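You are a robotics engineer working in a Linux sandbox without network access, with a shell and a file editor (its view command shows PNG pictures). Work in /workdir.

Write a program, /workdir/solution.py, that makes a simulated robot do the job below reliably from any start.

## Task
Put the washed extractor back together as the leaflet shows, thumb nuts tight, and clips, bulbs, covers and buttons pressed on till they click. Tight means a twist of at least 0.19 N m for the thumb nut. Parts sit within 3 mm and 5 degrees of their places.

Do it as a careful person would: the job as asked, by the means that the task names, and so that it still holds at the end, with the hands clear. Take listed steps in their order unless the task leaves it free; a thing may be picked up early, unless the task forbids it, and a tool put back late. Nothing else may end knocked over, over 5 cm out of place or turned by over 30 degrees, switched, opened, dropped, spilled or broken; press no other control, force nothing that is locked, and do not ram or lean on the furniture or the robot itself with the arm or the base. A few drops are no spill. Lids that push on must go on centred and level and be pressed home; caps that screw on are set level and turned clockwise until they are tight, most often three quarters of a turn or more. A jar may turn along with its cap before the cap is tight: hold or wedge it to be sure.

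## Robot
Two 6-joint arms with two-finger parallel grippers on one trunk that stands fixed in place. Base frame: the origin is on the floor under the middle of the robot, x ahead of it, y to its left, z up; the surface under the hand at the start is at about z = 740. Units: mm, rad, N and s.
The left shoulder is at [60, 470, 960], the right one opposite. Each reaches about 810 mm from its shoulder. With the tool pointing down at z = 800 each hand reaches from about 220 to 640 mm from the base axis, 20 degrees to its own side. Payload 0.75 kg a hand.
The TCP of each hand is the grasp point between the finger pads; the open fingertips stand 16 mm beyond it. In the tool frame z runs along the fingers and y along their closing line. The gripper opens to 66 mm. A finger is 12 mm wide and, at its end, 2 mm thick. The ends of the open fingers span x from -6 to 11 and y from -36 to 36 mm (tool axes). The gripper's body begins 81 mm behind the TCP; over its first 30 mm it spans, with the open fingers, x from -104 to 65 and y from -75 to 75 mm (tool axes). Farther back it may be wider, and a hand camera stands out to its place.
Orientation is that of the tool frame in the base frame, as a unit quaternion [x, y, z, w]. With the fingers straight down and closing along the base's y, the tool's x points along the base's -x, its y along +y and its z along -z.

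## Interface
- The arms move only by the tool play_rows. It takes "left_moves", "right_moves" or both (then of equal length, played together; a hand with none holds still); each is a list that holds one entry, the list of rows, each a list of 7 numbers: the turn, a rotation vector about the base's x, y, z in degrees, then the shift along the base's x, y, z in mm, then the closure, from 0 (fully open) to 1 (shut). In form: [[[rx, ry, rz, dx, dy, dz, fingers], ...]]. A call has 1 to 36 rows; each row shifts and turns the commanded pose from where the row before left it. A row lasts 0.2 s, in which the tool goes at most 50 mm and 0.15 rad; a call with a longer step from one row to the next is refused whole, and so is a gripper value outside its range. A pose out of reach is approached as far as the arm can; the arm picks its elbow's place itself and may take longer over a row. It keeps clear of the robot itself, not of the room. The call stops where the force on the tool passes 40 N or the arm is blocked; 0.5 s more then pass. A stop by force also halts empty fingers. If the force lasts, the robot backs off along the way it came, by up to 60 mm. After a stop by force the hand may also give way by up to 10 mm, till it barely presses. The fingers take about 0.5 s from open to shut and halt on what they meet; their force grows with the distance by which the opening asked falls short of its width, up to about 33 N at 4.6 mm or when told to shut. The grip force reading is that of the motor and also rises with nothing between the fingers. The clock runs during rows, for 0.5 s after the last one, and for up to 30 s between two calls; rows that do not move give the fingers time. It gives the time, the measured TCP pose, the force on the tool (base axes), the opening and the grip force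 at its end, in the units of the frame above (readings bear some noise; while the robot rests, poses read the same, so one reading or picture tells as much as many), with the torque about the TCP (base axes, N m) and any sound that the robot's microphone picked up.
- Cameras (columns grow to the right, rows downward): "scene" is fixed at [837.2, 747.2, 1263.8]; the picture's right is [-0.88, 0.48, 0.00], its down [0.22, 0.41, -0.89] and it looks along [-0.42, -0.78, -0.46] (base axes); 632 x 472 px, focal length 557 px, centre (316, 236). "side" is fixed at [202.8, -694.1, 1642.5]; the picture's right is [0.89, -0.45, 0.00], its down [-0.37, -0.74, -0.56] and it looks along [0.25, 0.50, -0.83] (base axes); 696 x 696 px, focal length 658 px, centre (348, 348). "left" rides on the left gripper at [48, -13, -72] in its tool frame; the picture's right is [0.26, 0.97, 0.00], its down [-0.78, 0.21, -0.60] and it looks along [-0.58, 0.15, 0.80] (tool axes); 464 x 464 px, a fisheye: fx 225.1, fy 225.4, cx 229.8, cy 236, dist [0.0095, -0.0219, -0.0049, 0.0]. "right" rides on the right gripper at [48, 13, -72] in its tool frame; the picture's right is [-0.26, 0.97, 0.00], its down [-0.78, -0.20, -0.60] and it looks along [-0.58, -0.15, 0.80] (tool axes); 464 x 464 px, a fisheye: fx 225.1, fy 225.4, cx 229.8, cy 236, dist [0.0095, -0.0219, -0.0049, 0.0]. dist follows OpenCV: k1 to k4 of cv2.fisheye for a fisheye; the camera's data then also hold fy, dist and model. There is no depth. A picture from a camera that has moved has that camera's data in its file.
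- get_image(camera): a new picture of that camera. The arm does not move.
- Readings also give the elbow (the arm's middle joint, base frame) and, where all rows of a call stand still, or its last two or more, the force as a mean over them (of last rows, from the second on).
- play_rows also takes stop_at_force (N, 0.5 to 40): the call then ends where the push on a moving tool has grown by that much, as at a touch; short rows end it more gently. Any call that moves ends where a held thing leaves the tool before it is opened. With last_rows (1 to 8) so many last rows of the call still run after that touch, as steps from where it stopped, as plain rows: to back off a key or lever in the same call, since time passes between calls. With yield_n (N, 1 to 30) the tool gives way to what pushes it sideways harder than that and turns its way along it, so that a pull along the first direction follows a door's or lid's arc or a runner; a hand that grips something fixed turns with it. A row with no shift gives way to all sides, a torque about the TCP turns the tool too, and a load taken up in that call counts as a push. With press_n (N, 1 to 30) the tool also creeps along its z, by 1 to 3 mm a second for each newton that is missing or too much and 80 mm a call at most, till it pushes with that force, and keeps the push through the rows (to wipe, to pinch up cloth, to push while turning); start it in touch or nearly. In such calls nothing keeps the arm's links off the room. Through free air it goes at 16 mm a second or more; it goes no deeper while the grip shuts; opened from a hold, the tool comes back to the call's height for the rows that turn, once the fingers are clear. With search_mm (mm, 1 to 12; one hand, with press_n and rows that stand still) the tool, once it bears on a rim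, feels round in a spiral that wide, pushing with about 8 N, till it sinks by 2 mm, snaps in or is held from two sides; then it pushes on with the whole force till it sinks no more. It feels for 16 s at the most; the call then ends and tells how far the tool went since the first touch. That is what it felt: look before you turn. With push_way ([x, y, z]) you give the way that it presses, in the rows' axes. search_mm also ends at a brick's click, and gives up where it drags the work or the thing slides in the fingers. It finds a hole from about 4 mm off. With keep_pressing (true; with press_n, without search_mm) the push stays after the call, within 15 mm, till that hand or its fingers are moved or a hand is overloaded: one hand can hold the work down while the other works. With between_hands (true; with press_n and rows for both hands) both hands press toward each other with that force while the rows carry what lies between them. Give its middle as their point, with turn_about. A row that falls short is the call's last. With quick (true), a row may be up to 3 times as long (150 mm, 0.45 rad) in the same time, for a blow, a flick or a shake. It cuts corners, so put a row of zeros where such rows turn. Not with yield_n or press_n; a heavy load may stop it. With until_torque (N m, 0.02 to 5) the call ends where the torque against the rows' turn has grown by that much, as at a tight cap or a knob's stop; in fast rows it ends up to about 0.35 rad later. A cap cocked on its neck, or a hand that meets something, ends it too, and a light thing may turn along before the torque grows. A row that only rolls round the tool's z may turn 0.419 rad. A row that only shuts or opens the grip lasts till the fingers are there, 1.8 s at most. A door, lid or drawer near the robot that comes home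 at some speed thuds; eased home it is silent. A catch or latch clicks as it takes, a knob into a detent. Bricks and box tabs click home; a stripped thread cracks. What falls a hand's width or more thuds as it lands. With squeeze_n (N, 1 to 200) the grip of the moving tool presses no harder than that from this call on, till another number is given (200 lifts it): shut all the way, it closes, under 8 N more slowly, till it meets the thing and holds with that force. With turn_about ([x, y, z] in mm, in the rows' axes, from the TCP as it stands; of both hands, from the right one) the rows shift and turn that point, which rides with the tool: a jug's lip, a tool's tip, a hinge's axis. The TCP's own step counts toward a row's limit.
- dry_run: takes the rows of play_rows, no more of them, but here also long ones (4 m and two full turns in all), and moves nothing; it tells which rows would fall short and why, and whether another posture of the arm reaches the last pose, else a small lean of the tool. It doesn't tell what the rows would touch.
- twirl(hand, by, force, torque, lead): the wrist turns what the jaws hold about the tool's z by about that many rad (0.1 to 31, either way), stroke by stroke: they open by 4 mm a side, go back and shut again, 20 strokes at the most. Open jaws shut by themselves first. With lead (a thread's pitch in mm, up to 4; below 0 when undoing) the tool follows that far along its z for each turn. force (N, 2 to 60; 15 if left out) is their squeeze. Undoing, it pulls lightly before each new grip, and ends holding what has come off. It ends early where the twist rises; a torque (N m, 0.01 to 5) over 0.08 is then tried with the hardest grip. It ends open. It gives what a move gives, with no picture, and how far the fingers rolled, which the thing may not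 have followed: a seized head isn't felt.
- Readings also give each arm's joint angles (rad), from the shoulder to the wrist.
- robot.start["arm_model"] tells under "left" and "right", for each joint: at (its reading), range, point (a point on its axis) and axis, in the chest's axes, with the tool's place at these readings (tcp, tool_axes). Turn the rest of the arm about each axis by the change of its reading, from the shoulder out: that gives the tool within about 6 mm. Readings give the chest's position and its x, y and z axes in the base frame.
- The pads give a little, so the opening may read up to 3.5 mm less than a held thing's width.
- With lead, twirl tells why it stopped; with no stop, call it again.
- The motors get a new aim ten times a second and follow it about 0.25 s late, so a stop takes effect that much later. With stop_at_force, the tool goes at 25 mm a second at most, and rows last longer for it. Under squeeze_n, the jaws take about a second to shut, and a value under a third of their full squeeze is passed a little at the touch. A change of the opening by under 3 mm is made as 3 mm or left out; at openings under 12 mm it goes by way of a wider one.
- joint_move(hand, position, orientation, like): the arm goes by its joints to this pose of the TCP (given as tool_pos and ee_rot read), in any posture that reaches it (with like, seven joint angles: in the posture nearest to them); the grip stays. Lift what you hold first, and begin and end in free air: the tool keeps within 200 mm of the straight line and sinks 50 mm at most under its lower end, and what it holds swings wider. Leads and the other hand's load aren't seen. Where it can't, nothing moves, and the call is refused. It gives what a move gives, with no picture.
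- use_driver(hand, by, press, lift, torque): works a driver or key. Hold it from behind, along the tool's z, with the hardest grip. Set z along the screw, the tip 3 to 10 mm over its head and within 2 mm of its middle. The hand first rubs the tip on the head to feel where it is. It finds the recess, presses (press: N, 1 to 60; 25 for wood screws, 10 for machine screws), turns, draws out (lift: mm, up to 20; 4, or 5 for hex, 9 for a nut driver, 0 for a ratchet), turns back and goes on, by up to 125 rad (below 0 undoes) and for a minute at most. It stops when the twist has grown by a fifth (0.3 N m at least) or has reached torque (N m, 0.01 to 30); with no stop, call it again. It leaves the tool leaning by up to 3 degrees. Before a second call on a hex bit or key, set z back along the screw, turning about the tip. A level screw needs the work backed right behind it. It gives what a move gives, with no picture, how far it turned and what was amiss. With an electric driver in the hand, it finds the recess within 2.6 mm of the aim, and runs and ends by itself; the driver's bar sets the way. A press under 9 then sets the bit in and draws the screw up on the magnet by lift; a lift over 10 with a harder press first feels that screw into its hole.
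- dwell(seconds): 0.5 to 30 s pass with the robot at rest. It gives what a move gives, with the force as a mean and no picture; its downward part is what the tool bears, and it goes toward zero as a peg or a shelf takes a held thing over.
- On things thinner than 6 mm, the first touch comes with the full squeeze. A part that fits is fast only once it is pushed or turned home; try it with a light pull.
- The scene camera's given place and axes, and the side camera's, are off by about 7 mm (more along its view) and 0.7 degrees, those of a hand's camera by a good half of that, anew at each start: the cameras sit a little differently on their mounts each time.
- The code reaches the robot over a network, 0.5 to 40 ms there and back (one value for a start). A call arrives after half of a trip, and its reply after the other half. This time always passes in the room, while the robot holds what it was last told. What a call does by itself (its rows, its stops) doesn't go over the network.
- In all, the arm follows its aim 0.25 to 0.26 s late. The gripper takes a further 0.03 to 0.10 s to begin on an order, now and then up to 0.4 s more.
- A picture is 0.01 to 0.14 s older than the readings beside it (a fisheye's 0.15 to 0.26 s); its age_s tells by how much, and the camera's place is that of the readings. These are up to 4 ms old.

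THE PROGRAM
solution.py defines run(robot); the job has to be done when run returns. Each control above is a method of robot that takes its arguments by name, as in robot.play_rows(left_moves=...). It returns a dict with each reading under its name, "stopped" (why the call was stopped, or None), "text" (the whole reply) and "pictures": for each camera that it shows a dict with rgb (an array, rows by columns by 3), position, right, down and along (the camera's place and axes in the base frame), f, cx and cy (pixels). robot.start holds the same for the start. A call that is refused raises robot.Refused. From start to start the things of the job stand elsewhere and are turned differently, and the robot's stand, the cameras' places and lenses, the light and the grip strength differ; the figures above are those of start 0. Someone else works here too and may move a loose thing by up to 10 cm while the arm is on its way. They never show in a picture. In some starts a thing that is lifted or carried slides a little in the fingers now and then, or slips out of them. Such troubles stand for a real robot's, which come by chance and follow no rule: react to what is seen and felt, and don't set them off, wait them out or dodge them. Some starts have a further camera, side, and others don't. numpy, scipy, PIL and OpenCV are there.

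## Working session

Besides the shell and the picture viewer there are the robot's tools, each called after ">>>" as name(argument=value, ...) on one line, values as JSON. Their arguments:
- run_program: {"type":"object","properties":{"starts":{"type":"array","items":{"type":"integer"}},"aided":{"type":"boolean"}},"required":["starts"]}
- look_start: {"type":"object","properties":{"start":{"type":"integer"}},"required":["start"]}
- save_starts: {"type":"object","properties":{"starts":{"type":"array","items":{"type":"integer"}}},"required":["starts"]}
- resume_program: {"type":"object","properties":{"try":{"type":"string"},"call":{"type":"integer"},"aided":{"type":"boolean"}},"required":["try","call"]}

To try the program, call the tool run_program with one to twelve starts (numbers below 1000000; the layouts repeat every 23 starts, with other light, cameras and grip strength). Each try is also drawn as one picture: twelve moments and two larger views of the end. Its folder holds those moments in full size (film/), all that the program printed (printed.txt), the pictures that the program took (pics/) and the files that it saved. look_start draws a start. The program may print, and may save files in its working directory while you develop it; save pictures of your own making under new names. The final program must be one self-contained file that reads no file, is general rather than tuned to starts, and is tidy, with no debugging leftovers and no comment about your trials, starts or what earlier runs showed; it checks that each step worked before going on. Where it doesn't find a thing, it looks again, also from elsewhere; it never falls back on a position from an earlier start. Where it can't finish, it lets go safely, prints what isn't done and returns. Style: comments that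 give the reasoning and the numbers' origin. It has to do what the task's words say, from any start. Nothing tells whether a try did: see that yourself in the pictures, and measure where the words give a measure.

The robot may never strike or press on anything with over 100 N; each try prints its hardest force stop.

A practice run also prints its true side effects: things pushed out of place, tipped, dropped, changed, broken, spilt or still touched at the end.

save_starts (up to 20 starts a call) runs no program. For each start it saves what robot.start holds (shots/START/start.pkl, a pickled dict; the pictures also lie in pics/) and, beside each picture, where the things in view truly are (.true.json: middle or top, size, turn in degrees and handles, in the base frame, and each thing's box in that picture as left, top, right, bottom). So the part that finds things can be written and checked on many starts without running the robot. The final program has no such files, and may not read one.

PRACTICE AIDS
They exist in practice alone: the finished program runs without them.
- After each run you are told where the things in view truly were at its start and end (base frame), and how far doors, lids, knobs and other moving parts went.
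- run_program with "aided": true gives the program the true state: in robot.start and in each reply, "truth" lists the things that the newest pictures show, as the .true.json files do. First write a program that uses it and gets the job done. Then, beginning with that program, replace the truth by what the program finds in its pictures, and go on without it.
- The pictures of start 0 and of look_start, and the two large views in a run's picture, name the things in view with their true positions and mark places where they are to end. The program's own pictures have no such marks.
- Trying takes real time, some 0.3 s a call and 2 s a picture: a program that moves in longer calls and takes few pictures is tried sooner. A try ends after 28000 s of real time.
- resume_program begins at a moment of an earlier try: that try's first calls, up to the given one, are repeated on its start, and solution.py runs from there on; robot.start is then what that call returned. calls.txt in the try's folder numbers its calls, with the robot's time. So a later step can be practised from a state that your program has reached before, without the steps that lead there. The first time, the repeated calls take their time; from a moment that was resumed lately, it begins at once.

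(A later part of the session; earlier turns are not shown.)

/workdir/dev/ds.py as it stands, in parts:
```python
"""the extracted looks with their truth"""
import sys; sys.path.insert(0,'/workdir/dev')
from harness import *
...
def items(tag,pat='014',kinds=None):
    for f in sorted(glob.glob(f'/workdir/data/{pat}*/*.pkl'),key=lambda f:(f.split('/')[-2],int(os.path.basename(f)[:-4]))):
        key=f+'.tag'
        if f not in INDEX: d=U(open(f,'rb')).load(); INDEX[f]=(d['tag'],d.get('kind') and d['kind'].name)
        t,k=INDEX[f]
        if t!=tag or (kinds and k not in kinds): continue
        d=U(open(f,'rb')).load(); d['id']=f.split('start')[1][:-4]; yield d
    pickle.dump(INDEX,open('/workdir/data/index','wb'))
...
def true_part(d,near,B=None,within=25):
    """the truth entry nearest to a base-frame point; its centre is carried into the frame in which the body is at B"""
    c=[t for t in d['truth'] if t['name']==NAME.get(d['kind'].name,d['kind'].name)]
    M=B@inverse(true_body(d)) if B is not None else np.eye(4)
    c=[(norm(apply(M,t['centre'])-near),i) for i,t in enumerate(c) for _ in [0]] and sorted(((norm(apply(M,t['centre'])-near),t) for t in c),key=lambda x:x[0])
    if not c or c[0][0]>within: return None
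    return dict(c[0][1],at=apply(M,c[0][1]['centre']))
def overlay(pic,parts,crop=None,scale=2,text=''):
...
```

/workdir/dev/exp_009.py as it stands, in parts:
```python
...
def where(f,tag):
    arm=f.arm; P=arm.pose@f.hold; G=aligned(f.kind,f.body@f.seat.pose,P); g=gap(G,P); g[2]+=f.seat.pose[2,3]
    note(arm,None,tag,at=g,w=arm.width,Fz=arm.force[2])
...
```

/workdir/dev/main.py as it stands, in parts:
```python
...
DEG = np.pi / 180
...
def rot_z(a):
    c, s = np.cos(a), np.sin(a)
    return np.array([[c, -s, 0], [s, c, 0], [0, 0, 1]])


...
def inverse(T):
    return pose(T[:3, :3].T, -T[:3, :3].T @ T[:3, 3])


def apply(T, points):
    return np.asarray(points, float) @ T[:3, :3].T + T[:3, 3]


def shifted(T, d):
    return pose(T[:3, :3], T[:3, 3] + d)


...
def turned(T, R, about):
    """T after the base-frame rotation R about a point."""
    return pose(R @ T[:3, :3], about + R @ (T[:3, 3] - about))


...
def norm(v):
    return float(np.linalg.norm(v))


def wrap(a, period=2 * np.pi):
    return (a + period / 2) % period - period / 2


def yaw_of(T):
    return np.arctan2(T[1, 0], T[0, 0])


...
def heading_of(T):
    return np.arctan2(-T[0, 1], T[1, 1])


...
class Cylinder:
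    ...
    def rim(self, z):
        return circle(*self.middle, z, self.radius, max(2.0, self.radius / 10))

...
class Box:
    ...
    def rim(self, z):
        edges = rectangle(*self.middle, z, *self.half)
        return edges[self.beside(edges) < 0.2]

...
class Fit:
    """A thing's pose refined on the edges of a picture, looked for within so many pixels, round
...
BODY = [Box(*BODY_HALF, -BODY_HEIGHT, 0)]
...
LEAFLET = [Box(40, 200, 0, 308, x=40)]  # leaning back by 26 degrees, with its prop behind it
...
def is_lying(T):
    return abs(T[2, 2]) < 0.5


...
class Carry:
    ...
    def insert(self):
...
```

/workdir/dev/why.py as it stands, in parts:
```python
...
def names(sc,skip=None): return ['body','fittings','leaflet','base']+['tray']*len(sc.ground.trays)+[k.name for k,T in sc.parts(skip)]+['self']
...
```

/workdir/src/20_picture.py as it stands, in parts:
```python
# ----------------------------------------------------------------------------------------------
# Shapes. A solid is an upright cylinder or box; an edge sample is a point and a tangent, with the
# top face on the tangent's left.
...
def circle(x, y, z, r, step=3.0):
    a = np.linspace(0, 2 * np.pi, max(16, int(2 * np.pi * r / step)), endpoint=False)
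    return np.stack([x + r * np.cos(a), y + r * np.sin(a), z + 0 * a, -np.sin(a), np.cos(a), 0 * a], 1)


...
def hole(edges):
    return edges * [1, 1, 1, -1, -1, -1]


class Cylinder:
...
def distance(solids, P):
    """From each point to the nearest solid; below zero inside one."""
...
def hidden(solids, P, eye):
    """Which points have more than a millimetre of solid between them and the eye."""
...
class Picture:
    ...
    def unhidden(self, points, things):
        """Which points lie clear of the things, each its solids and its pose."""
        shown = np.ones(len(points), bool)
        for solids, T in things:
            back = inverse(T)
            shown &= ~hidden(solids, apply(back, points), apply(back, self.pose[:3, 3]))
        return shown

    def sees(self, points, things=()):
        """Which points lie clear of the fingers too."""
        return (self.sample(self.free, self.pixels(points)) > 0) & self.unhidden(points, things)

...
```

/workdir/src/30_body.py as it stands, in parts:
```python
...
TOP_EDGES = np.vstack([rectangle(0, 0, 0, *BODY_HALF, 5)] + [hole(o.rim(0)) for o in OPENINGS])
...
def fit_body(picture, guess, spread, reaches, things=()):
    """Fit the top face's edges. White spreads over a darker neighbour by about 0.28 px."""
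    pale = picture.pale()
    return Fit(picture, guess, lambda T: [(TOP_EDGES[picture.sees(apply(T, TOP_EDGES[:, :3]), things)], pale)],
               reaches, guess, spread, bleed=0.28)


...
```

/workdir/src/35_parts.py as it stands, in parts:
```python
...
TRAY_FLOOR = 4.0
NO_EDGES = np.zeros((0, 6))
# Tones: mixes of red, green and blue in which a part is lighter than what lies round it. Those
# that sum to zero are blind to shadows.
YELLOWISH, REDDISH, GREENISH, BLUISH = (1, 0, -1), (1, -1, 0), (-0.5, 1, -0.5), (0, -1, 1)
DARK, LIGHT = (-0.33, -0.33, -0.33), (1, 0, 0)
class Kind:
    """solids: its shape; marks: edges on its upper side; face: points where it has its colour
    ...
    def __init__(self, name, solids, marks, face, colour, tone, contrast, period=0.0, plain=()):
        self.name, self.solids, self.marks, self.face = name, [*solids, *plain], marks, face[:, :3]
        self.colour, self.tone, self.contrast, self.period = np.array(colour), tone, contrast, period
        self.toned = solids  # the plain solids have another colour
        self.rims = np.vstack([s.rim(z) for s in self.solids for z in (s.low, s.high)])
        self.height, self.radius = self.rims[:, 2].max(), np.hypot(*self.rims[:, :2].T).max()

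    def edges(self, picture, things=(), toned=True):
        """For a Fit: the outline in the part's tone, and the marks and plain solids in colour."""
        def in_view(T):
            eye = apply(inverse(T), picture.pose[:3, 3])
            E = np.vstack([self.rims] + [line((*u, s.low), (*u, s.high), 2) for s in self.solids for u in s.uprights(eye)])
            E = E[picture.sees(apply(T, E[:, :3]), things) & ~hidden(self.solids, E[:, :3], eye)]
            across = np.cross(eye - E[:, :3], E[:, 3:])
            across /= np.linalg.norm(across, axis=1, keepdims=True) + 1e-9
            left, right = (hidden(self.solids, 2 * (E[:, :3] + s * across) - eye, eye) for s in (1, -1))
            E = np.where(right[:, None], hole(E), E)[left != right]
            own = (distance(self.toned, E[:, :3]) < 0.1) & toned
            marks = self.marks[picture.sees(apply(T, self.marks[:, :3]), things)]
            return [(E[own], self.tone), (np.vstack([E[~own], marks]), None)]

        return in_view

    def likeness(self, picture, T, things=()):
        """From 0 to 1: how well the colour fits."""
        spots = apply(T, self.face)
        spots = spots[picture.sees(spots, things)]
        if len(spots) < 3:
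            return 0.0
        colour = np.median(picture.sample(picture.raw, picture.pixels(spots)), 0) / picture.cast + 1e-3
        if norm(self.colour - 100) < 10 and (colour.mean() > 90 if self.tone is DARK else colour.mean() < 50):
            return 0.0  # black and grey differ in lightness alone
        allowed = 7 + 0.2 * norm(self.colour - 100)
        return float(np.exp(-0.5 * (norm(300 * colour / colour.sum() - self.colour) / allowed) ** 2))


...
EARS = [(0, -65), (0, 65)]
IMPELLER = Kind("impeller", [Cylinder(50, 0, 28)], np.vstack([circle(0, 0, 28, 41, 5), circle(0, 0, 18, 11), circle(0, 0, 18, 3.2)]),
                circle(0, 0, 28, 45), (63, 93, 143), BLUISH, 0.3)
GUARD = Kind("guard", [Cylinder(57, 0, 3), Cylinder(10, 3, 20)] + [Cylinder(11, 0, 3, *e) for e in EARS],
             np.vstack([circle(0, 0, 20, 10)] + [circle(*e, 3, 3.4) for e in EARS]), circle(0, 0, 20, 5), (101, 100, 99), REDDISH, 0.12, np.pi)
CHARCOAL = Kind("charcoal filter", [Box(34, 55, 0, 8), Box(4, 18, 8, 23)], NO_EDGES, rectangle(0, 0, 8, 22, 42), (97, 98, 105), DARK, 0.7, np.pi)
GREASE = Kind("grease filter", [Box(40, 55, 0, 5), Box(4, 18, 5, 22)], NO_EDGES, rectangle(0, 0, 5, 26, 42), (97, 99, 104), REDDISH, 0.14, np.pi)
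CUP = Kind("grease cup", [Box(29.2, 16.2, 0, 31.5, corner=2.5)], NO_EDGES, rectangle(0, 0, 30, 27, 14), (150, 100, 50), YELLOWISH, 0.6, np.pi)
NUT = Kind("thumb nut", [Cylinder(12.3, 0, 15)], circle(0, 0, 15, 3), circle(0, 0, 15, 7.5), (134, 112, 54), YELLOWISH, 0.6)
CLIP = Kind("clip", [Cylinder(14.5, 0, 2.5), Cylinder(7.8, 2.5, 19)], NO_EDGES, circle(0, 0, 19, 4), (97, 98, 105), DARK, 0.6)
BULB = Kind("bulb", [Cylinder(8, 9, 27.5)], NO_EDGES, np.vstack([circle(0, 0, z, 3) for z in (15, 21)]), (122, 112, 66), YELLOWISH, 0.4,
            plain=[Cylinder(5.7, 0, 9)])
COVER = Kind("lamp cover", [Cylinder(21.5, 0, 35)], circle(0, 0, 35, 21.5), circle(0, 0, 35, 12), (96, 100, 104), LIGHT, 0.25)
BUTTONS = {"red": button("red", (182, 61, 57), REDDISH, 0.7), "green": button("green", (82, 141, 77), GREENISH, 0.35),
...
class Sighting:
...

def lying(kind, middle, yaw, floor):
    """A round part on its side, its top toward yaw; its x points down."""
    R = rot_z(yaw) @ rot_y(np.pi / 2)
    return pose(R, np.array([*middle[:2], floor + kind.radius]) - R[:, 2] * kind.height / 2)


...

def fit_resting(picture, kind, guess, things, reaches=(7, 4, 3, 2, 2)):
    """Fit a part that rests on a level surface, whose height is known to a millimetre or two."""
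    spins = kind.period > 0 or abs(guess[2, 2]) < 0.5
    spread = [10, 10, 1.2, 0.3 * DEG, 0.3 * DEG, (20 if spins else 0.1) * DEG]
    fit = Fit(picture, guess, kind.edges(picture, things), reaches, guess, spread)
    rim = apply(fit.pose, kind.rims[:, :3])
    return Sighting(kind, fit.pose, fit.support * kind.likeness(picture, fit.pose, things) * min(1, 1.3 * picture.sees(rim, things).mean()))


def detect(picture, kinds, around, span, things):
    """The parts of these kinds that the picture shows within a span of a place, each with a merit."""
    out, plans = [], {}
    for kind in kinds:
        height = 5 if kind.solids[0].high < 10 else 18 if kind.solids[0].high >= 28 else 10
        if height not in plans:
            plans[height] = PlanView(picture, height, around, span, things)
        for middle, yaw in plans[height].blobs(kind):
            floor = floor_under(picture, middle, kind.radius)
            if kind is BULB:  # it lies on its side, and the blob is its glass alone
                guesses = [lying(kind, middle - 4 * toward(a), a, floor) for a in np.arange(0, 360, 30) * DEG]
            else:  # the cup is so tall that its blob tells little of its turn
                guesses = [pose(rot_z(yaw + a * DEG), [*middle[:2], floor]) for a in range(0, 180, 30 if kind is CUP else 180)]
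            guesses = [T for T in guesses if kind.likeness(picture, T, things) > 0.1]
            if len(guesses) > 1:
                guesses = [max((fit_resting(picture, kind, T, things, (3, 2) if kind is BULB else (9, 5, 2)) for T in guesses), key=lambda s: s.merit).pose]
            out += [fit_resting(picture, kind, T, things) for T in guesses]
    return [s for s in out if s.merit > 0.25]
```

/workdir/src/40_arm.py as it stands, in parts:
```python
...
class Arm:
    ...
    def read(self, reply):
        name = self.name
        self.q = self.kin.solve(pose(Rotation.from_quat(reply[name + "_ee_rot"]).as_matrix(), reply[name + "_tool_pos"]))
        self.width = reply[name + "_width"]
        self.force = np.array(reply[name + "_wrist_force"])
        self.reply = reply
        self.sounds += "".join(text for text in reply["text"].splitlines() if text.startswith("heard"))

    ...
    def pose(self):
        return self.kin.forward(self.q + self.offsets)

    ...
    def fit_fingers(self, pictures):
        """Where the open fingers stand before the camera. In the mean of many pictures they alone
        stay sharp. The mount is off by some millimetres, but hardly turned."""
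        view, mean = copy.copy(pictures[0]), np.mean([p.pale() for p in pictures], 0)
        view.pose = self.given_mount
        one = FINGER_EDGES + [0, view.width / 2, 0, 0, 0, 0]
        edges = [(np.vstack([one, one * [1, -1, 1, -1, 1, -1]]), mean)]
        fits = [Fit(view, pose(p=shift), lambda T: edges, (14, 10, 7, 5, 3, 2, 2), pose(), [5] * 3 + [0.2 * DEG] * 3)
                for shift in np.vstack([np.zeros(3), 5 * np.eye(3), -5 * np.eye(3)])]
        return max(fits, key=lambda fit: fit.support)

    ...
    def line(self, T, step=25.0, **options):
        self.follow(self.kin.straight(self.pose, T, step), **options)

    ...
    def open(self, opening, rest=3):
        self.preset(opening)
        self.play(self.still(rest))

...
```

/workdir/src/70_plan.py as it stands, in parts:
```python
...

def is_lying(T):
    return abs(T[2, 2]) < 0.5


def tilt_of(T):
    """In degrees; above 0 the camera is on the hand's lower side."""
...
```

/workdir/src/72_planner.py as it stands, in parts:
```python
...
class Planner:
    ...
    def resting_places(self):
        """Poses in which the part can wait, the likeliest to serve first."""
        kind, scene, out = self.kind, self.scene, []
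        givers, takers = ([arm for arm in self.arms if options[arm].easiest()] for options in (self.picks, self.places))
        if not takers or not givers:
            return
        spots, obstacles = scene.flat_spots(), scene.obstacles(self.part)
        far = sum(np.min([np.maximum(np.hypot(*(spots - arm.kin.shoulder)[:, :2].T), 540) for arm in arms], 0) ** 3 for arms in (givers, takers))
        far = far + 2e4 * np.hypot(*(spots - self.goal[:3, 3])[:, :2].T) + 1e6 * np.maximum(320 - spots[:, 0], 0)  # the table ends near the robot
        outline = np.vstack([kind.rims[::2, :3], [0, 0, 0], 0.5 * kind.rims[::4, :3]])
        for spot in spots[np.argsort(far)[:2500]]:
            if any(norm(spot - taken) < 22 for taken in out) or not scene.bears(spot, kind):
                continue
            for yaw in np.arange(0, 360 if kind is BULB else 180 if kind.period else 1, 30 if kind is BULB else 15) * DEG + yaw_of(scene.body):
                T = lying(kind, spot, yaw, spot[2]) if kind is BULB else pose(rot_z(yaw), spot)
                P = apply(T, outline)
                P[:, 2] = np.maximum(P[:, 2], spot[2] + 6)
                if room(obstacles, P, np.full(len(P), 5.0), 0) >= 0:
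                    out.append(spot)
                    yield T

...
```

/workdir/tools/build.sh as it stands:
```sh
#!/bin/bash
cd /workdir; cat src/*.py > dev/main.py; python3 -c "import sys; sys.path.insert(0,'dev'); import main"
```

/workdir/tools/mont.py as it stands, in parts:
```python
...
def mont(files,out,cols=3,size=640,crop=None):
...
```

```bash
cd /workdir; python - <<'E'
p='src/40_arm.py'; s=open(p).read()
s=s.replace("        view.pose = self.given_mount\n","        view.pose, view.free = self.given_mount, view.disc\n")
open(p,'w').write(s)
p='src/30_body.py'; s=open(p).read()
s=s.replace("TOP_EDGES[picture.sees(apply(T, TOP_EDGES[:, :3]), things)]","TOP_EDGES[picture.unhidden(apply(T, TOP_EDGES[:, :3]), things)]")
open(p,'w').write(s)
p='src/35_parts.py'; s=open(p).read()
a=s.index('    def edges(self, picture'); b=s.index('    def likeness')
s=s[:a]+'''    def edges(self, picture, things=(), toned=True):
        """For a Fit: the outline, in the part's tone or in any change of colour, and the marks."""
        def in_view(T):
            eye = apply(inverse(T), picture.pose[:3, 3])
            uprights = [line((*u, s.low), (*u, s.high), 2) for s in self.solids if s.high - s.low > 4 for u in s.uprights(eye)]
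            E = np.vstack([self.rims, *uprights])
            across = np.cross(eye - E[:, :3], E[:, 3:])
            across /= np.linalg.norm(across, axis=1, keepdims=True) + 1e-9
            left, right = (hidden(self.solids, 2 * (E[:, :3] + 0.6 * s * across) - eye, eye) for s in (1, -1))
            E = np.where(right[:, None], hole(E), E)[left != right]
            own = (distance(self.toned, E[:, :3]) < 0.1) & toned
            groups = [(E[own], self.tone), (E[~own], None)] + [(M[M[:, 2] < eye[2] - 15], tone) for M, tone in self.marks]
            return [(G[picture.unhidden(apply(T, G[:, :3]), things)], tone) for G, tone in groups if len(G)]

        return in_view

'''+s[b:]
s=s.replace('NO_EDGES = np.zeros((0, 6))\n','').replace('NO_EDGES','[]')
s=s.replace("np.vstack([circle(0, 0, 28, 41, 5), circle(0, 0, 18, 11), circle(0, 0, 18, 3.2)])","[(np.vstack([circle(0, 0, 28, 41, 5), circle(0, 0, 18, 11), circle(0, 0, 18, 3.2)]), None)]")
s=s.replace("np.vstack([circle(0, 0, 20, 10)] + [circle(*e, 3, 3.4) for e in EARS])","[(np.vstack([circle(0, 0, 20, 10)] + [circle(*e, 3, 3.4) for e in EARS]), None)]")
s=s.replace("[Cylinder(12.3, 0, 15)], circle(0, 0, 15, 3),","[Cylinder(12.3, 4, 15), Cylinder(7.5, 0, 4)], [(hole(circle(0, 0, 15, 3)), LIGHT)],")
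s=s.replace("[Cylinder(21.5, 0, 35)], circle(0, 0, 35, 21.5),","[Cylinder(21.5, 0, 35)], [(circle(0, 0, 35, 21.5), None)],")
open(p,'w').write(s)
E
bash tools/build.sh
cat > dev/dims.py <<'E'
"""fit a kind's sizes on many pictures"""
import sys; sys.path.insert(0,'/workdir/dev')
from ds import *
def good(k,tags=('find',),n=14):
    out=[]
    for tag in tags:
        c=[]
        for d in items(tag,kinds=[k]):
            t=true_part(d,apply(d['result'],(0,0,d['kind'].height/2)),d['body'],8)
            if t and norm(d['picture'].pose[:3,3]-d['result'][:3,3])<160 and (t['tilt']<3 or k=='bulb'): d['t']=t; c.append(d)
        out+=c[::max(1,len(c)//n)][:n]
    return out
def solve(make,x,names,data,toned=True,rounds=4,spread=None):
    x=np.array(x,float); poses=[d['result'] for d in data]
    def fit(k,d,T,reaches):
        sp=spread or [6,6,6,.3*DEG,.3*DEG,(20 if k.period or is_lying(T) else .1)*DEG]
        return Fit(d['picture'],T,k.edges(d['picture'],(),toned),reaches,d['result'],sp,doubt=.01)
    def cost(x):
        k=make(*x); fs=[fit(k,d,T,(2.5,2)) for d,T in zip(data,poses)]
        return np.mean([np.sum(f.trust*np.log1p((f.misfit/.5)**2))/np.sum(f.trust) for f in fs])
    step=1.0
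    for r in range(rounds):
        k=make(*x); poses=[fit(k,d,T,(9,6,4,3,2)).pose for d,T in zip(data,poses)]
        for i in range(len(x)):
            e=np.eye(len(x))[i]*step; a,b,c=cost(x-e),cost(x),cost(x+e)
            x+=e*(np.clip(.5*(a-c)/(a-2*b+c),-1.2,1.2) if a-2*b+c>0 else np.sign(a-c))
        step*=.6; print({n:round(v,2) for n,v in zip(names.split(),x)},round(cost(x),3),flush=True)
    k=make(*x); E=[]
    for d,T in zip(data,poses):
        T=fit(k,d,T,(3,2)).pose; c=apply(T,(0,0,k.height/2)); v=c-d['picture'].pose[:3,3]; E.append((d['t']['at']-c)@v/norm(v)**2*100)
    print('true distance / fitted, %:',np.median(E).round(2),np.std(E).round(2))
    return k,poses
E
cat > /tmp/a.py <<'E'
import sys; sys.path.insert(0,'/workdir/dev')
from dims import *
ims=[]
def show(k,poses,data,crop):
    for d,T in list(zip(data,poses))[1::3][:4]: ims.append(overlay(d['picture'],[(k,T)],crop=crop,scale=4,text=d['id']))
D=good('thumb nut')
k,P_=solve(lambda low,bore:Kind('n',[Cylinder(12.3,low,15),Cylinder(7.5,0,low)],[(hole(circle(0,0,15,bore)),LIGHT)],circle(0,0,15,7.5),(134,112,54),YELLOWISH,.6),[4,3],'low bore',D); show(k,P_,D,90)
D=good('grease cup')
k,P_=solve(lambda hx,h,c,w:Kind('c',[Box(hx,16.5,0,h,corner=c)],[(hole(Box(hx-w,16.5-w,0,0,corner=2).rim(h)),LIGHT)],circle(0,0,15,7.5),(134,112,54),YELLOWISH,.6,np.pi),[29,31,3,2.2],'hx h corner wall',D); show(k,P_,D,170)
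D=good('bulb')
k,P_=solve(lambda a,b,r,r2,h:Kind('b',[Cylinder(8,a,b),Cylinder(r,b,h)],[],circle(0,0,15,7.5),(134,112,54),YELLOWISH,.6,plain=[Cylinder(r2,0,a)]),[9,25.5,5.5,5.7,28.5],'a b r r2 h',D); show(k,P_,D,90)
mont(ims,'/workdir/v/m1.png',4,400)
E
time python /tmp/a.py
```

```text
{'low': np.float64(3.66), 'bore': np.float64(2.84)} 0.329
{'low': np.float64(3.8), 'bore': np.float64(3.11)} 0.209
{'low': np.float64(3.53), 'bore': np.float64(3.12)} 0.198
{'low': np.float64(3.52), 'bore': np.float64(3.13)} 0.197
true distance / fitted, %: 0.77 0.67
{'hx': np.float64(27.8), 'h': np.float64(32.2), 'corner': np.float64(4.2), 'wall': np.float64(1.2)} 0.572
{'hx': np.float64(27.79), 'h': np.float64(32.8), 'corner': np.float64(4.5), 'wall': np.float64(0.6)} 0.431
{'hx': np.float64(28.02), 'h': np.float64(33.16), 'corner': np.float64(4.88), 'wall': np.float64(0.52)} 0.373
{'hx': np.float64(28.02), 'h': np.float64(33.38), 'corner': np.float64(4.96), 'wall': np.float64(0.56)} 0.367
true distance / fitted, %: 1.8 1.62
{'a': np.float64(9.87), 'b': np.float64(24.5), 'r': np.float64(5.4), 'r2': np.float64(5.51), 'h': np.float64(28.59)} 0.577
{'a': np.float64(10.03), 'b': np.float64(24.31), 'r': np.float64(5.35), 'r2': np.float64(6.23), 'h': np.float64(28.37)} 0.567
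{'a': np.float64(9.6), 'b': np.float64(23.95), 'r': np.float64(5.19), 'r2': np.float64(6.01), 'h': np.float64(28.31)} 0.485
{'a': np.float64(9.51), 'b': np.float64(23.97), 'r': np.float64(4.97), 'r2': np.float64(6.02), 'h': np.float64(28.35)} 0.498
true distance / fitted, %: 0.17 1.48
real	0m5.973s
user	0m5.843s
sys	0m0.120s
```

View /workdir/v/m1.png

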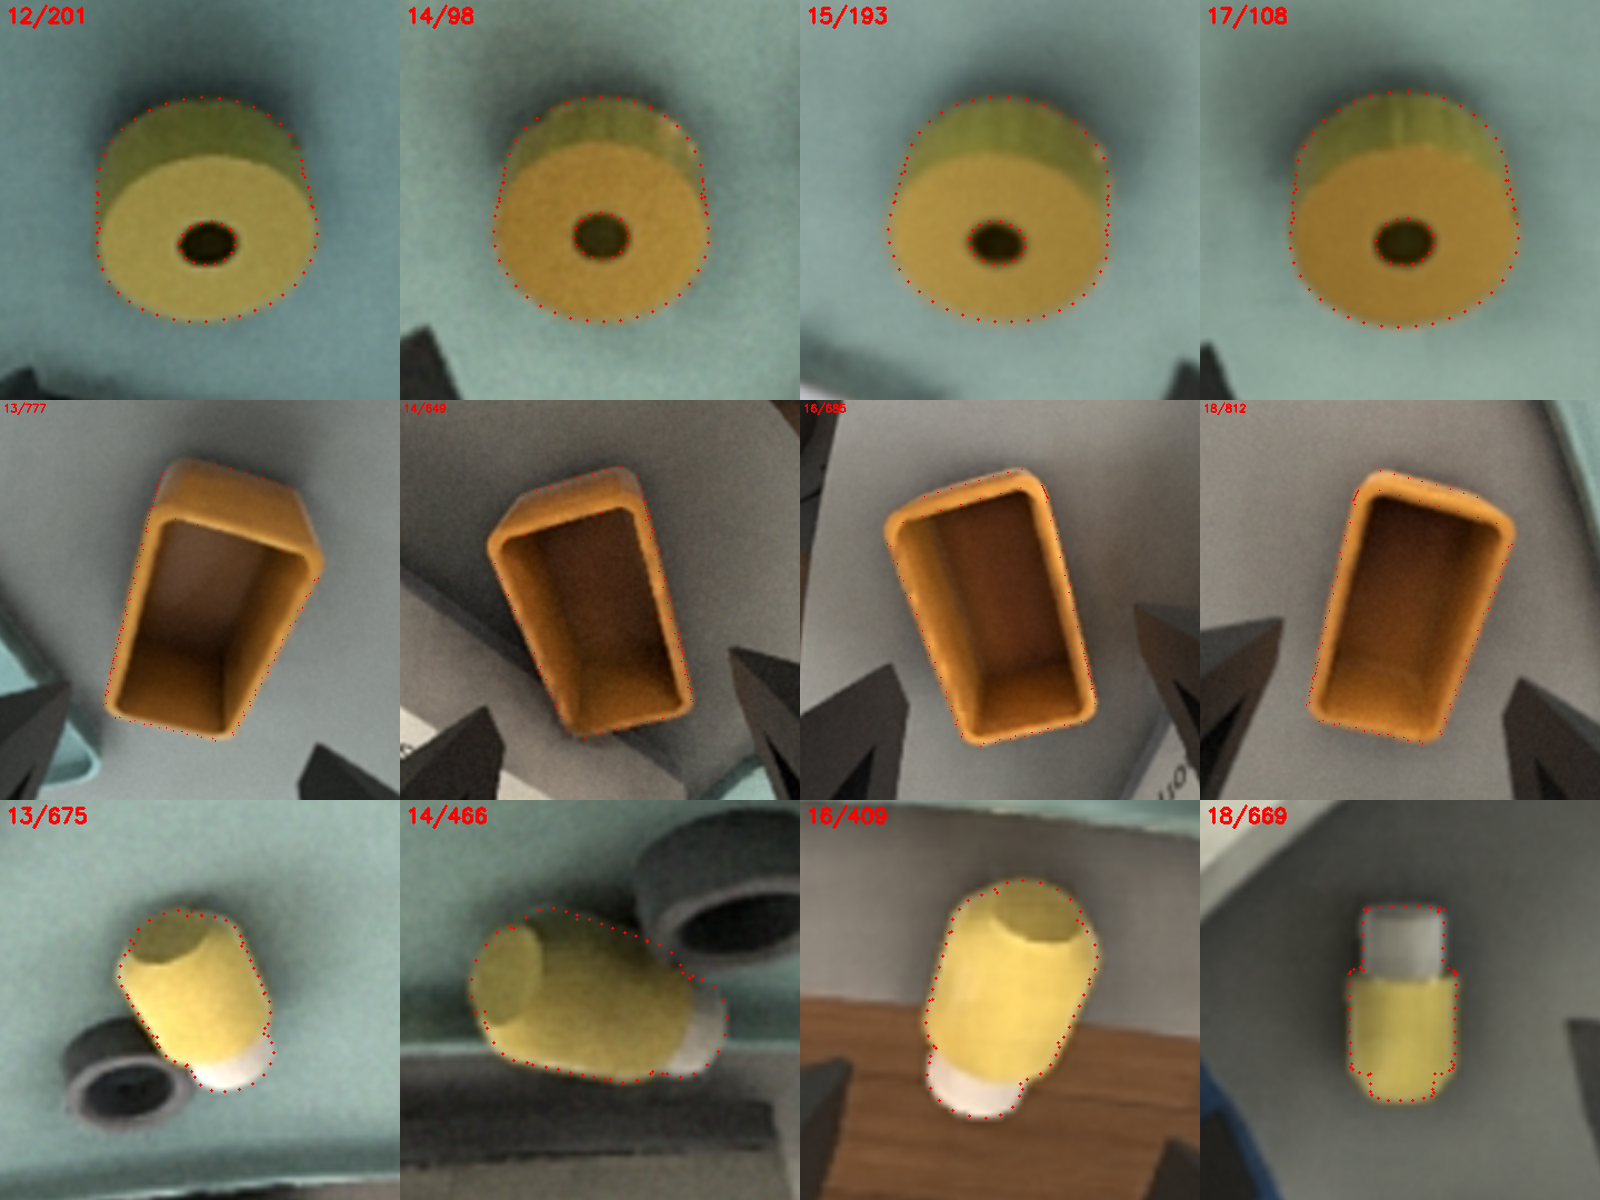

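```bash
cd /workdir; python - <<'E'
p='src/35_parts.py'; s=open(p).read()
a=s.index('    def edges(self, picture'); b=s.index('    def likeness')
s=s[:a]+'''    def edges(self, picture, things=(), toned=True):
        """For a Fit: the outline, in the part's tone or in any change of colour, and the marks."""
        def in_view(T):
            eye = apply(inverse(T), picture.pose[:3, 3])
            groups = [(outline(self.toned, self.plain, eye), self.tone if toned else None)]
            groups += [(outline(self.plain, self.toned, eye), None)] if self.plain else []
            groups += [(marks[marks[:, 2] < eye[2] - 15], tone) for marks, tone in self.marks]
            return [(E[picture.unhidden(apply(T, E[:, :3]), things)], tone) for E, tone in groups if len(E)]

        return in_view

'''+s[b:]
s=s.replace("self.toned = solids  # the plain solids have another colour","self.toned, self.plain = solids, plain  # the plain solids have another colour")
open(p,'w').write(s)
p='src/20_picture.py'; s=open(p).read()
a=s.index('# ----------------------------------------------------------------------------------------------\n# Pictures and edge')
s=s[:a]+'''def outline(solids, others, eye):
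    """The edge samples that bound some solids as seen from the eye, less those behind others."""
    E = np.vstack([s.rim(z) for s in solids for z in (s.low, s.high)]
                  + [line((*u, s.low), (*u, s.high), 2) for s in solids if s.high - s.low > 4 for u in s.uprights(eye)])
    across = np.cross(eye - E[:, :3], E[:, 3:])
    across /= np.linalg.norm(across, axis=1, keepdims=True) + 1e-9
    left, right = (hidden(solids, 2 * (E[:, :3] + 0.6 * s * across) - eye, eye) for s in (1, -1))
    return np.where(right[:, None], hole(E), E)[(left != right) & ~hidden(others, E[:, :3], eye)]


'''+s[a:]
open(p,'w').write(s)
p='dev/dims.py'; s=open(p).read()
s=s.replace("np.sum(f.trust*np.log1p((f.misfit/.5)**2))/np.sum(f.trust)","np.mean(np.minimum(f.trust*3,1)*(np.minimum(np.log1p((f.misfit/.5)**2),2.5)-2.5))+2.5").replace("round(v,2)","round(float(v),2)").replace("step*=.6; print(","step*=.6; r==rounds-1 and print(")
open(p,'w').write(s)
E
sed -i 's/        outline = np.vstack(\[kind.rims/        shape = np.vstack([kind.rims/; s/P = apply(T, outline)/P = apply(T, shape)/' src/72_planner.py; grep -n "outline" src/*.py | grep -v '"""' | cut -c1-150
bash tools/build.sh
cat > /tmp/a.py <<'E'
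import sys; sys.path.insert(0,'/workdir/dev')
from dims import *
ims=[]
def show(k,poses,data,crop):
    for d,T in list(zip(data,poses))[1::3][:4]: ims.append(overlay(d['picture'],[(k,T)],crop=crop,scale=4,text=d['id']))
D=good('grease cup')
k,P_=solve(lambda hx,hy,h,c:Kind('c',[Box(hx,hy,0,h,corner=c)],[],circle(0,0,15,7.5),(134,112,54),YELLOWISH,.6,np.pi),[28,16.5,32,4],'hx hy h corner',D,rounds=6); show(k,P_,D,170)
k,P_=solve(lambda hx,h,bx,by,ix,iy:Kind('c',[Box(hx,16.5,h-2,h,corner=4),Box(bx,by,0,h-2,corner=4)],[(hole(Box(ix,iy,0,0,corner=2).rim(h)),LIGHT)],circle(0,0,15,7.5),(134,112,54),YELLOWISH,.6,np.pi),[28,32,28,16.3,25.5,14],'hx h bx by ix iy',D,rounds=6); show(k,P_,D,170)
D=good('bulb')
k,P_=solve(lambda a,b,r,r2,h:Kind('b',[Cylinder(8,a,b),Cylinder((r+8)/2,b,(b+h)/2),Cylinder(r,(b+h)/2,h)],[],circle(0,0,15,7.5),(134,112,54),YELLOWISH,.6,plain=[Cylinder(r2,0,a)]),[9.5,25,5.2,5.8,28.6],'a b r r2 h',D,rounds=6); show(k,P_,D,90)
mont(ims,'/workdir/v/m1.png',4,400)
E
time python /tmp/a.py
```

```text
src/20_picture.py:94:def outline(solids, others, eye):
src/35_parts.py:29:            groups = [(outline(self.toned, self.plain, eye), self.tone if toned else None)]
src/35_parts.py:30:            groups += [(outline(self.plain, self.toned, eye), None)] if self.plain else []
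src/40_arm.py:8:# of its outline with the background on their left. Measured in the hand cameras' pictures.
src/40_arm.py:65:            outline = np.linspace(P, np.roll(P, -1, 0), 6, endpoint=False, axis=1).reshape(-1, 3)
src/40_arm.py:66:            cv2.fillPoly(covered, [np.round(picture.project(outline)).astype(np.int32)], 1)
src/65_scene.py:47:        for outline in cv2.findContours(cv2.morphologyEx(teal.astype(np.uint8), cv2.MORPH_OPEN, np.ones((2, 2))), cv2.RETR_EXTERNAL
src/65_scene.py:48:            middle, size, turn = cv2.minAreaRect(outline)
{'hx': 28.03, 'hy': 16.46, 'h': 32.12, 'corner': 6.17} 0.301
true distance / fitted, %: 2.76 1.17
{'hx': 28.66, 'h': 30.72, 'bx': 27.3, 'by': 15.63, 'ix': 26.16, 'iy': 13.6} 0.502
true distance / fitted, %: 4.6 0.96
{'a': 9.22, 'b': 23.89, 'r': 4.99, 'r2': 6.12, 'h': 28.39} 0.617
true distance / fitted, %: -0.0 1.58
real	0m12.589s
user	0m12.474s
sys	0m0.108s
```

View /workdir/v/m1.png

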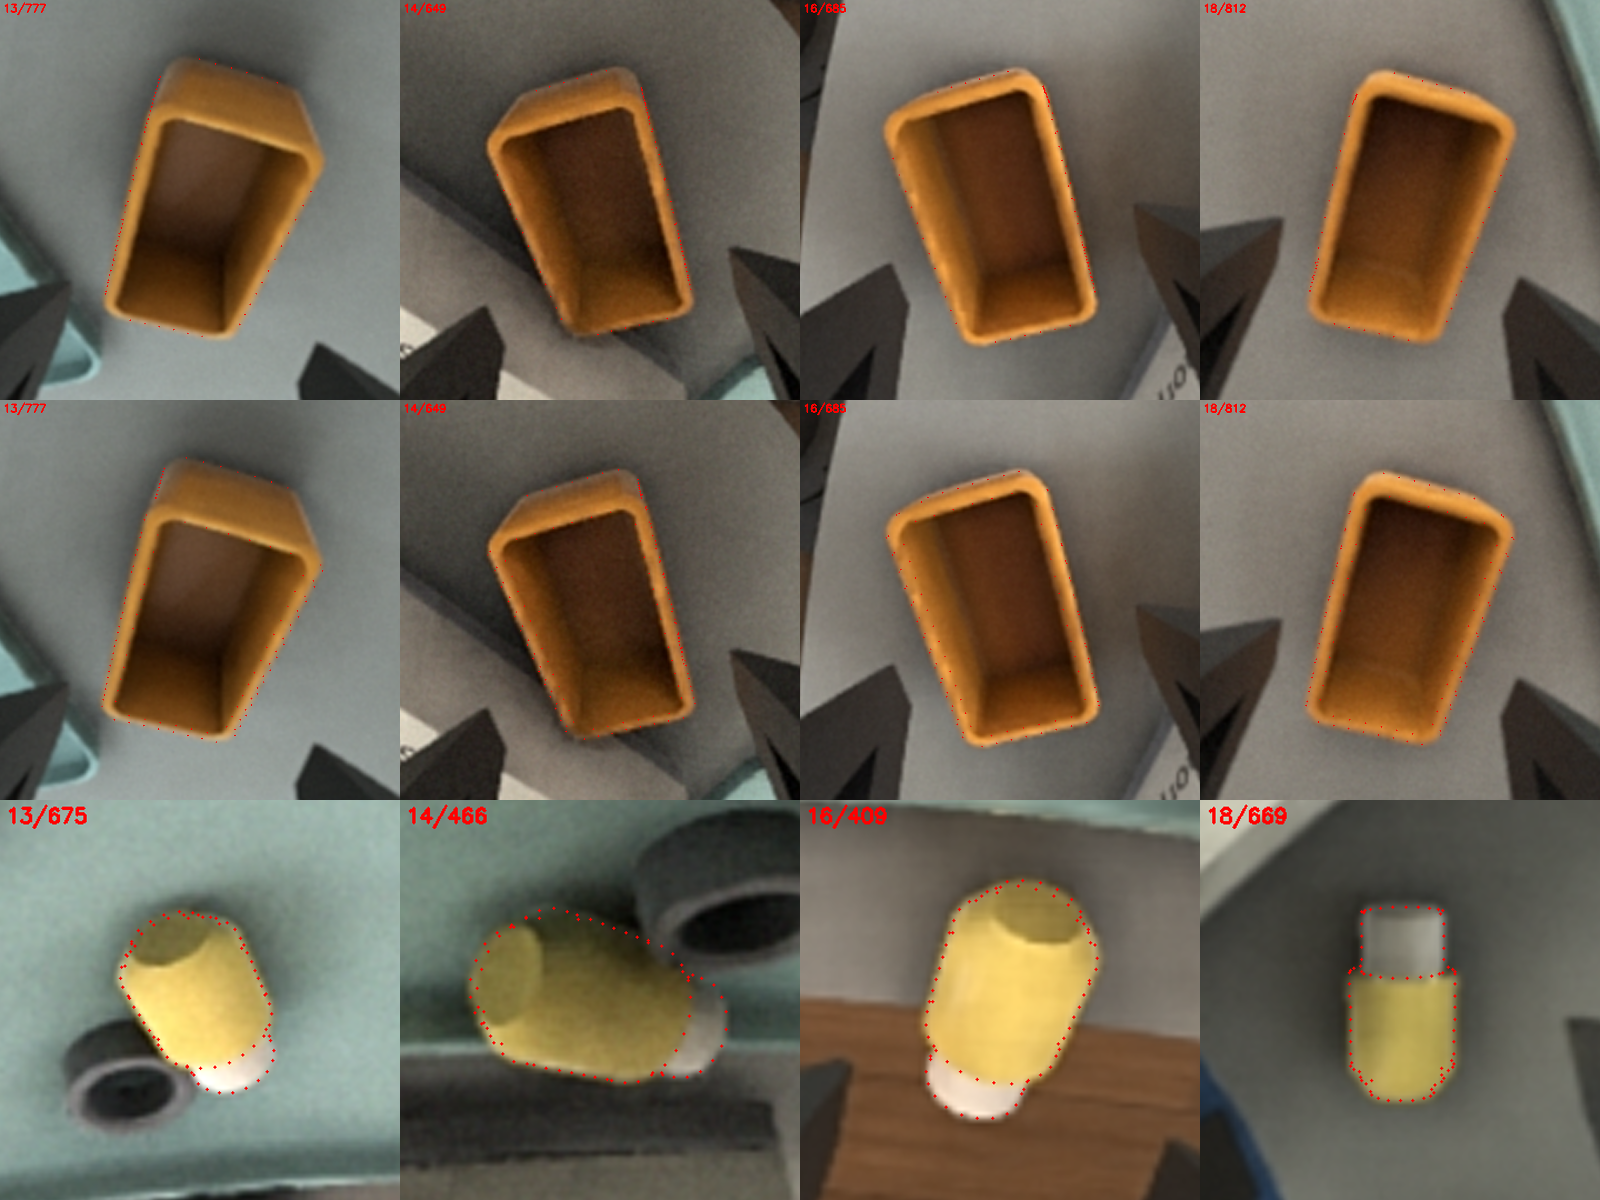

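```bash
cd /workdir; python - <<'E'
p='src/35_parts.py'; s=open(p).read()
s=s.replace("[Cylinder(12.3, 4, 15), Cylinder(7.5, 0, 4)], [(hole(circle(0, 0, 15, 3)), LIGHT)]","[Cylinder(12.4, 3.5, 15), Cylinder(7.5, 0, 3.5)], [(hole(circle(0, 0, 15, 3.15)), LIGHT)]")
s=s.replace("[Box(29.2, 16.2, 0, 31.5, corner=2.5)]","[Box(29, 17, 0, 32.5, corner=6)]")
s=s.replace('''[Cylinder(8, 9, 27.5)], [], np.vstack([circle(0, 0, z, 3) for z in (15, 21)]), (122, 112, 66), YELLOWISH, 0.4,
            plain=[Cylinder(5.7, 0, 9)])''','''[Cylinder(8.1, 9.4, 24.3), Cylinder(6.7, 24.3, 26.6), Cylinder(5.2, 26.6, 28.8)], [],
            np.vstack([circle(0, 0, z, 3) for z in (15, 21)]), (122, 112, 66), YELLOWISH, 0.4, plain=[Cylinder(6.1, 0, 9.4)])''')
a=s.index('    def likeness')
s=s[:a]+'''    def evidence(self, picture, edges, T, shifts):
        """For each shift of the part at T: how many of its edge samples show their contrast, and
        how many are in view."""
        shown = count = np.zeros(len(shifts))
        for samples, tone in edges(T):
            steps, free = picture.steps(T, samples, shifts)
            strength = np.linalg.norm(steps, axis=2) / 0.3 if tone is None else steps @ np.float32(tone) / min(0.7 * self.contrast, 0.4)
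            shown, count = shown + (free * strength.clip(0, 1)).sum(1), count + free.sum(1)
        return shown, count

    def locate(self, picture, edges, guesses, shifts, fit):
        """Fits from the places where the edges show best, with the best first. Edge fitting alone
        would catch on a mesh or a tray's rim. `fit` refines a pose."""
        def score(T, shifts=np.zeros((1, 3))):
            shown, count = self.evidence(picture, edges, T, shifts)
            return shown - 0.35 * count

        scores = [score(T, shifts) for T in guesses]
        fits = [fit(shifted(guesses[i], shifts[scores[i].argmax()])) for i in np.argsort([-s.max() for s in scores])[:3]]
        return sorted(fits, key=lambda f: -score(f.pose)[0] - 0.5 * f.support * f.count)

'''+s[a:]
a=s.index('def fit_resting'); b=s.index('def detect')
s=s[:a]+'''def spread_out(span, step, first, second):
    """Shifts on a round grid in the plane of two directions."""
    a, b = np.mgrid[-span:span + 0.01:step, -span:span + 0.01:step].reshape(2, -1, 1)
    return (a * first + b * second)[np.hypot(a, b)[:, 0] <= span]


def fit_resting(picture, kind, guess, things, span=0.0, turns=(0,)):
    """Fit a part that rests on a level surface, whose height is known to a millimetre or two. It
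    may lie so many mm from the guess, turned by about one of these degrees."""
    spins, edges, middle = kind.period > 0 or is_lying(guess), kind.edges(picture, things, kind is not GUARD), apply(guess, (0, 0, kind.height / 2))
    spread = [10, 10, 1.2, 0.3 * DEG, 0.3 * DEG, (20 if spins else 0.1) * DEG]

    def fit(T):
        return Fit(picture, T, edges, (4, 3, 2) if span else (7, 4, 3, 2, 2), T, spread, doubt=0.3)

    guesses = [turned(guess, rot_z(a * DEG), middle) for a in (turns if spins else (0,))]
    best = kind.locate(picture, edges, guesses, spread_out(span, 1.5, *np.eye(3)[:2]), fit)[0] if span else fit(guess)
    in_view = picture.sees(apply(best.pose, kind.rims[:, :3]), things).mean()
    sighting = Sighting(kind, best.pose, best.support * kind.likeness(picture, best.pose, things) * min(1, 1.3 * in_view))
    sighting.fit, sighting.in_view = best, in_view
    return sighting


'''+s[b:]
s=s.replace('''def lying(kind''','''def is_lying(T):
    return abs(T[2, 2]) < 0.5


def lying(kind''')
s=s.replace("fit_resting(picture, kind, T, things, (3, 2) if kind is BULB else (9, 5, 2))","fit_resting(picture, kind, T, things)")
open(p,'w').write(s)
p='src/70_plan.py'; s=open(p).read()
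s=s.replace('''def is_lying(T):
    return abs(T[2, 2]) < 0.5


''','')
open(p,'w').write(s)
E
bash tools/build.sh
cat > dev/ev_find.py <<'E'
import sys; sys.path.insert(0,'/workdir/dev')
from ds import *
rows=collections.defaultdict(list); bad=[]
for d in items('find',kinds=sys.argv[1:] or None):
    k,p=d['kind'],d['picture']; mid=(0,0,k.height/2)
    things=[(BODY,d['body']),(LEAFLET,d['leaflet'])]+[(a.solids,T) for a,T in d['parts']]
    t=true_part(d,apply(d['before'],mid),None,14)
    if not t or (t['tilt']>3 and k is not BULB) or not p.sees(np.array([t['at']]),things)[0] or norm(p.pose[:3,3]-t['at'])>230: continue
    t0=time.time(); s=fit_resting(p,k,d['before'],things,12,(-10,-5,0,5,10) if k is not BULB else (-20,-10,0,10,20,160,170,180,190,200)); t0=time.time()-t0
    def err(T):
        e=apply(T,mid)-t['at']; y=wrap(yaw_of(T)-t['yaw']*DEG,np.pi)/DEG if k.period else 0
        return np.r_[rot_z(-heading_of(p.tool))@e,y]
    sh,c=k.evidence(p,k.edges(p,things,k is not GUARD),s.pose,np.zeros((1,3)))
    r=np.r_[err(s.pose),s.fit.support,sh[0]/max(c[0],1),k.likeness(p,s.pose,things),s.in_view,s.fit.swell,t0]; rows[k.name].append(r)
    if s.fit.support<.6 or norm(r[:2])>5.5 or abs(r[3])>2.5: bad.append((d,s,r))
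np.set_printoptions(precision=2)
for k,v in rows.items():
    v=np.array(v); print(k[:9],len(v),'err',np.median(v[:,:4],0),v[:,:4].std(0),'p5 sup,ev,like,view',np.percentile(v[:,4:8],5,0),'swell',v[:,8].mean().round(2),v[:,8].std().round(2),'t',v[:,9].mean().round(2))
print(len(bad))
bad=bad[::max(1,len(bad)//15)][:15]
if bad: mont([overlay(d['picture'],[(d['kind'],s.pose)],crop=int(40+4*d['kind'].radius),scale=2 if d['kind'].radius>30 else 4,text=d['id']+' %.1f %.1f y%.0f s%.2f'%(*r[:2],r[3],r[4])) for d,s,r in bad],'/workdir/v/m1.png',5,380)
E
time python dev/ev_find.py
```

```text
impeller 35 err [ 0.49  1.22 -0.9   0.  ] [4.65 1.92 1.26 0.  ] p5 sup,ev,like,view [0.9  0.98 0.97 0.66] swell 0.0 0.09 t 0.02
thumb nut 48 err [ 2.53  0.21 -0.6   0.  ] [2.62 2.27 0.87 0.  ] p5 sup,ev,like,view [0.9  1.   0.89 1.  ] swell 0.05 0.07 t 0.02
guard 39 err [ 1.6  -0.75  0.41  0.07] [4.05 2.63 1.2  0.43] p5 sup,ev,like,view [0.8  0.76 0.33 0.74] swell 0.07 0.07 t 0.08
charcoal  106 err [ 0.34  0.06 -0.06 -0.  ] [3.45 3.73 1.4  0.56] p5 sup,ev,like,view [0.74 0.7  0.86 0.69] swell -0.01 0.12 t 0.05
grease fi 58 err [ 2.6   1.63 -0.29 -0.04] [3.91 3.   1.34 0.54] p5 sup,ev,like,view [0.65 0.96 0.94 0.74] swell -0.02 0.11 t 0.05
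clip 40 err [ 1.63 -0.54 -0.84  0.  ] [4.   3.92 1.05 0.  ] p5 sup,ev,like,view [0.74 0.92 0.91 1.  ] swell -0.02 0.13 t 0.02
bulb 96 err [ 0.95  0.7  -0.66  0.  ] [5.69 4.53 1.49 0.  ] p5 sup,ev,like,view [0.51 0.81 0.83 1.  ] swell 0.02 0.14 t 0.08
lamp cove 18 err [-0.23 -0.48 -2.    0.  ] [3.74 2.56 1.3  0.  ] p5 sup,ev,like,view [0.81 0.97 0.98 1.  ] swell -0.05 0.14 t 0.02
grease cu 47 err [-1.01 -1.16  0.75  0.17] [4.19 2.86 1.99 0.77] p5 sup,ev,like,view [0.83 0.94 0.47 1.  ] swell 0.17 0.29 t 0.04
194
real	0m27.523s
user	0m26.648s
sys	0m0.736s
```

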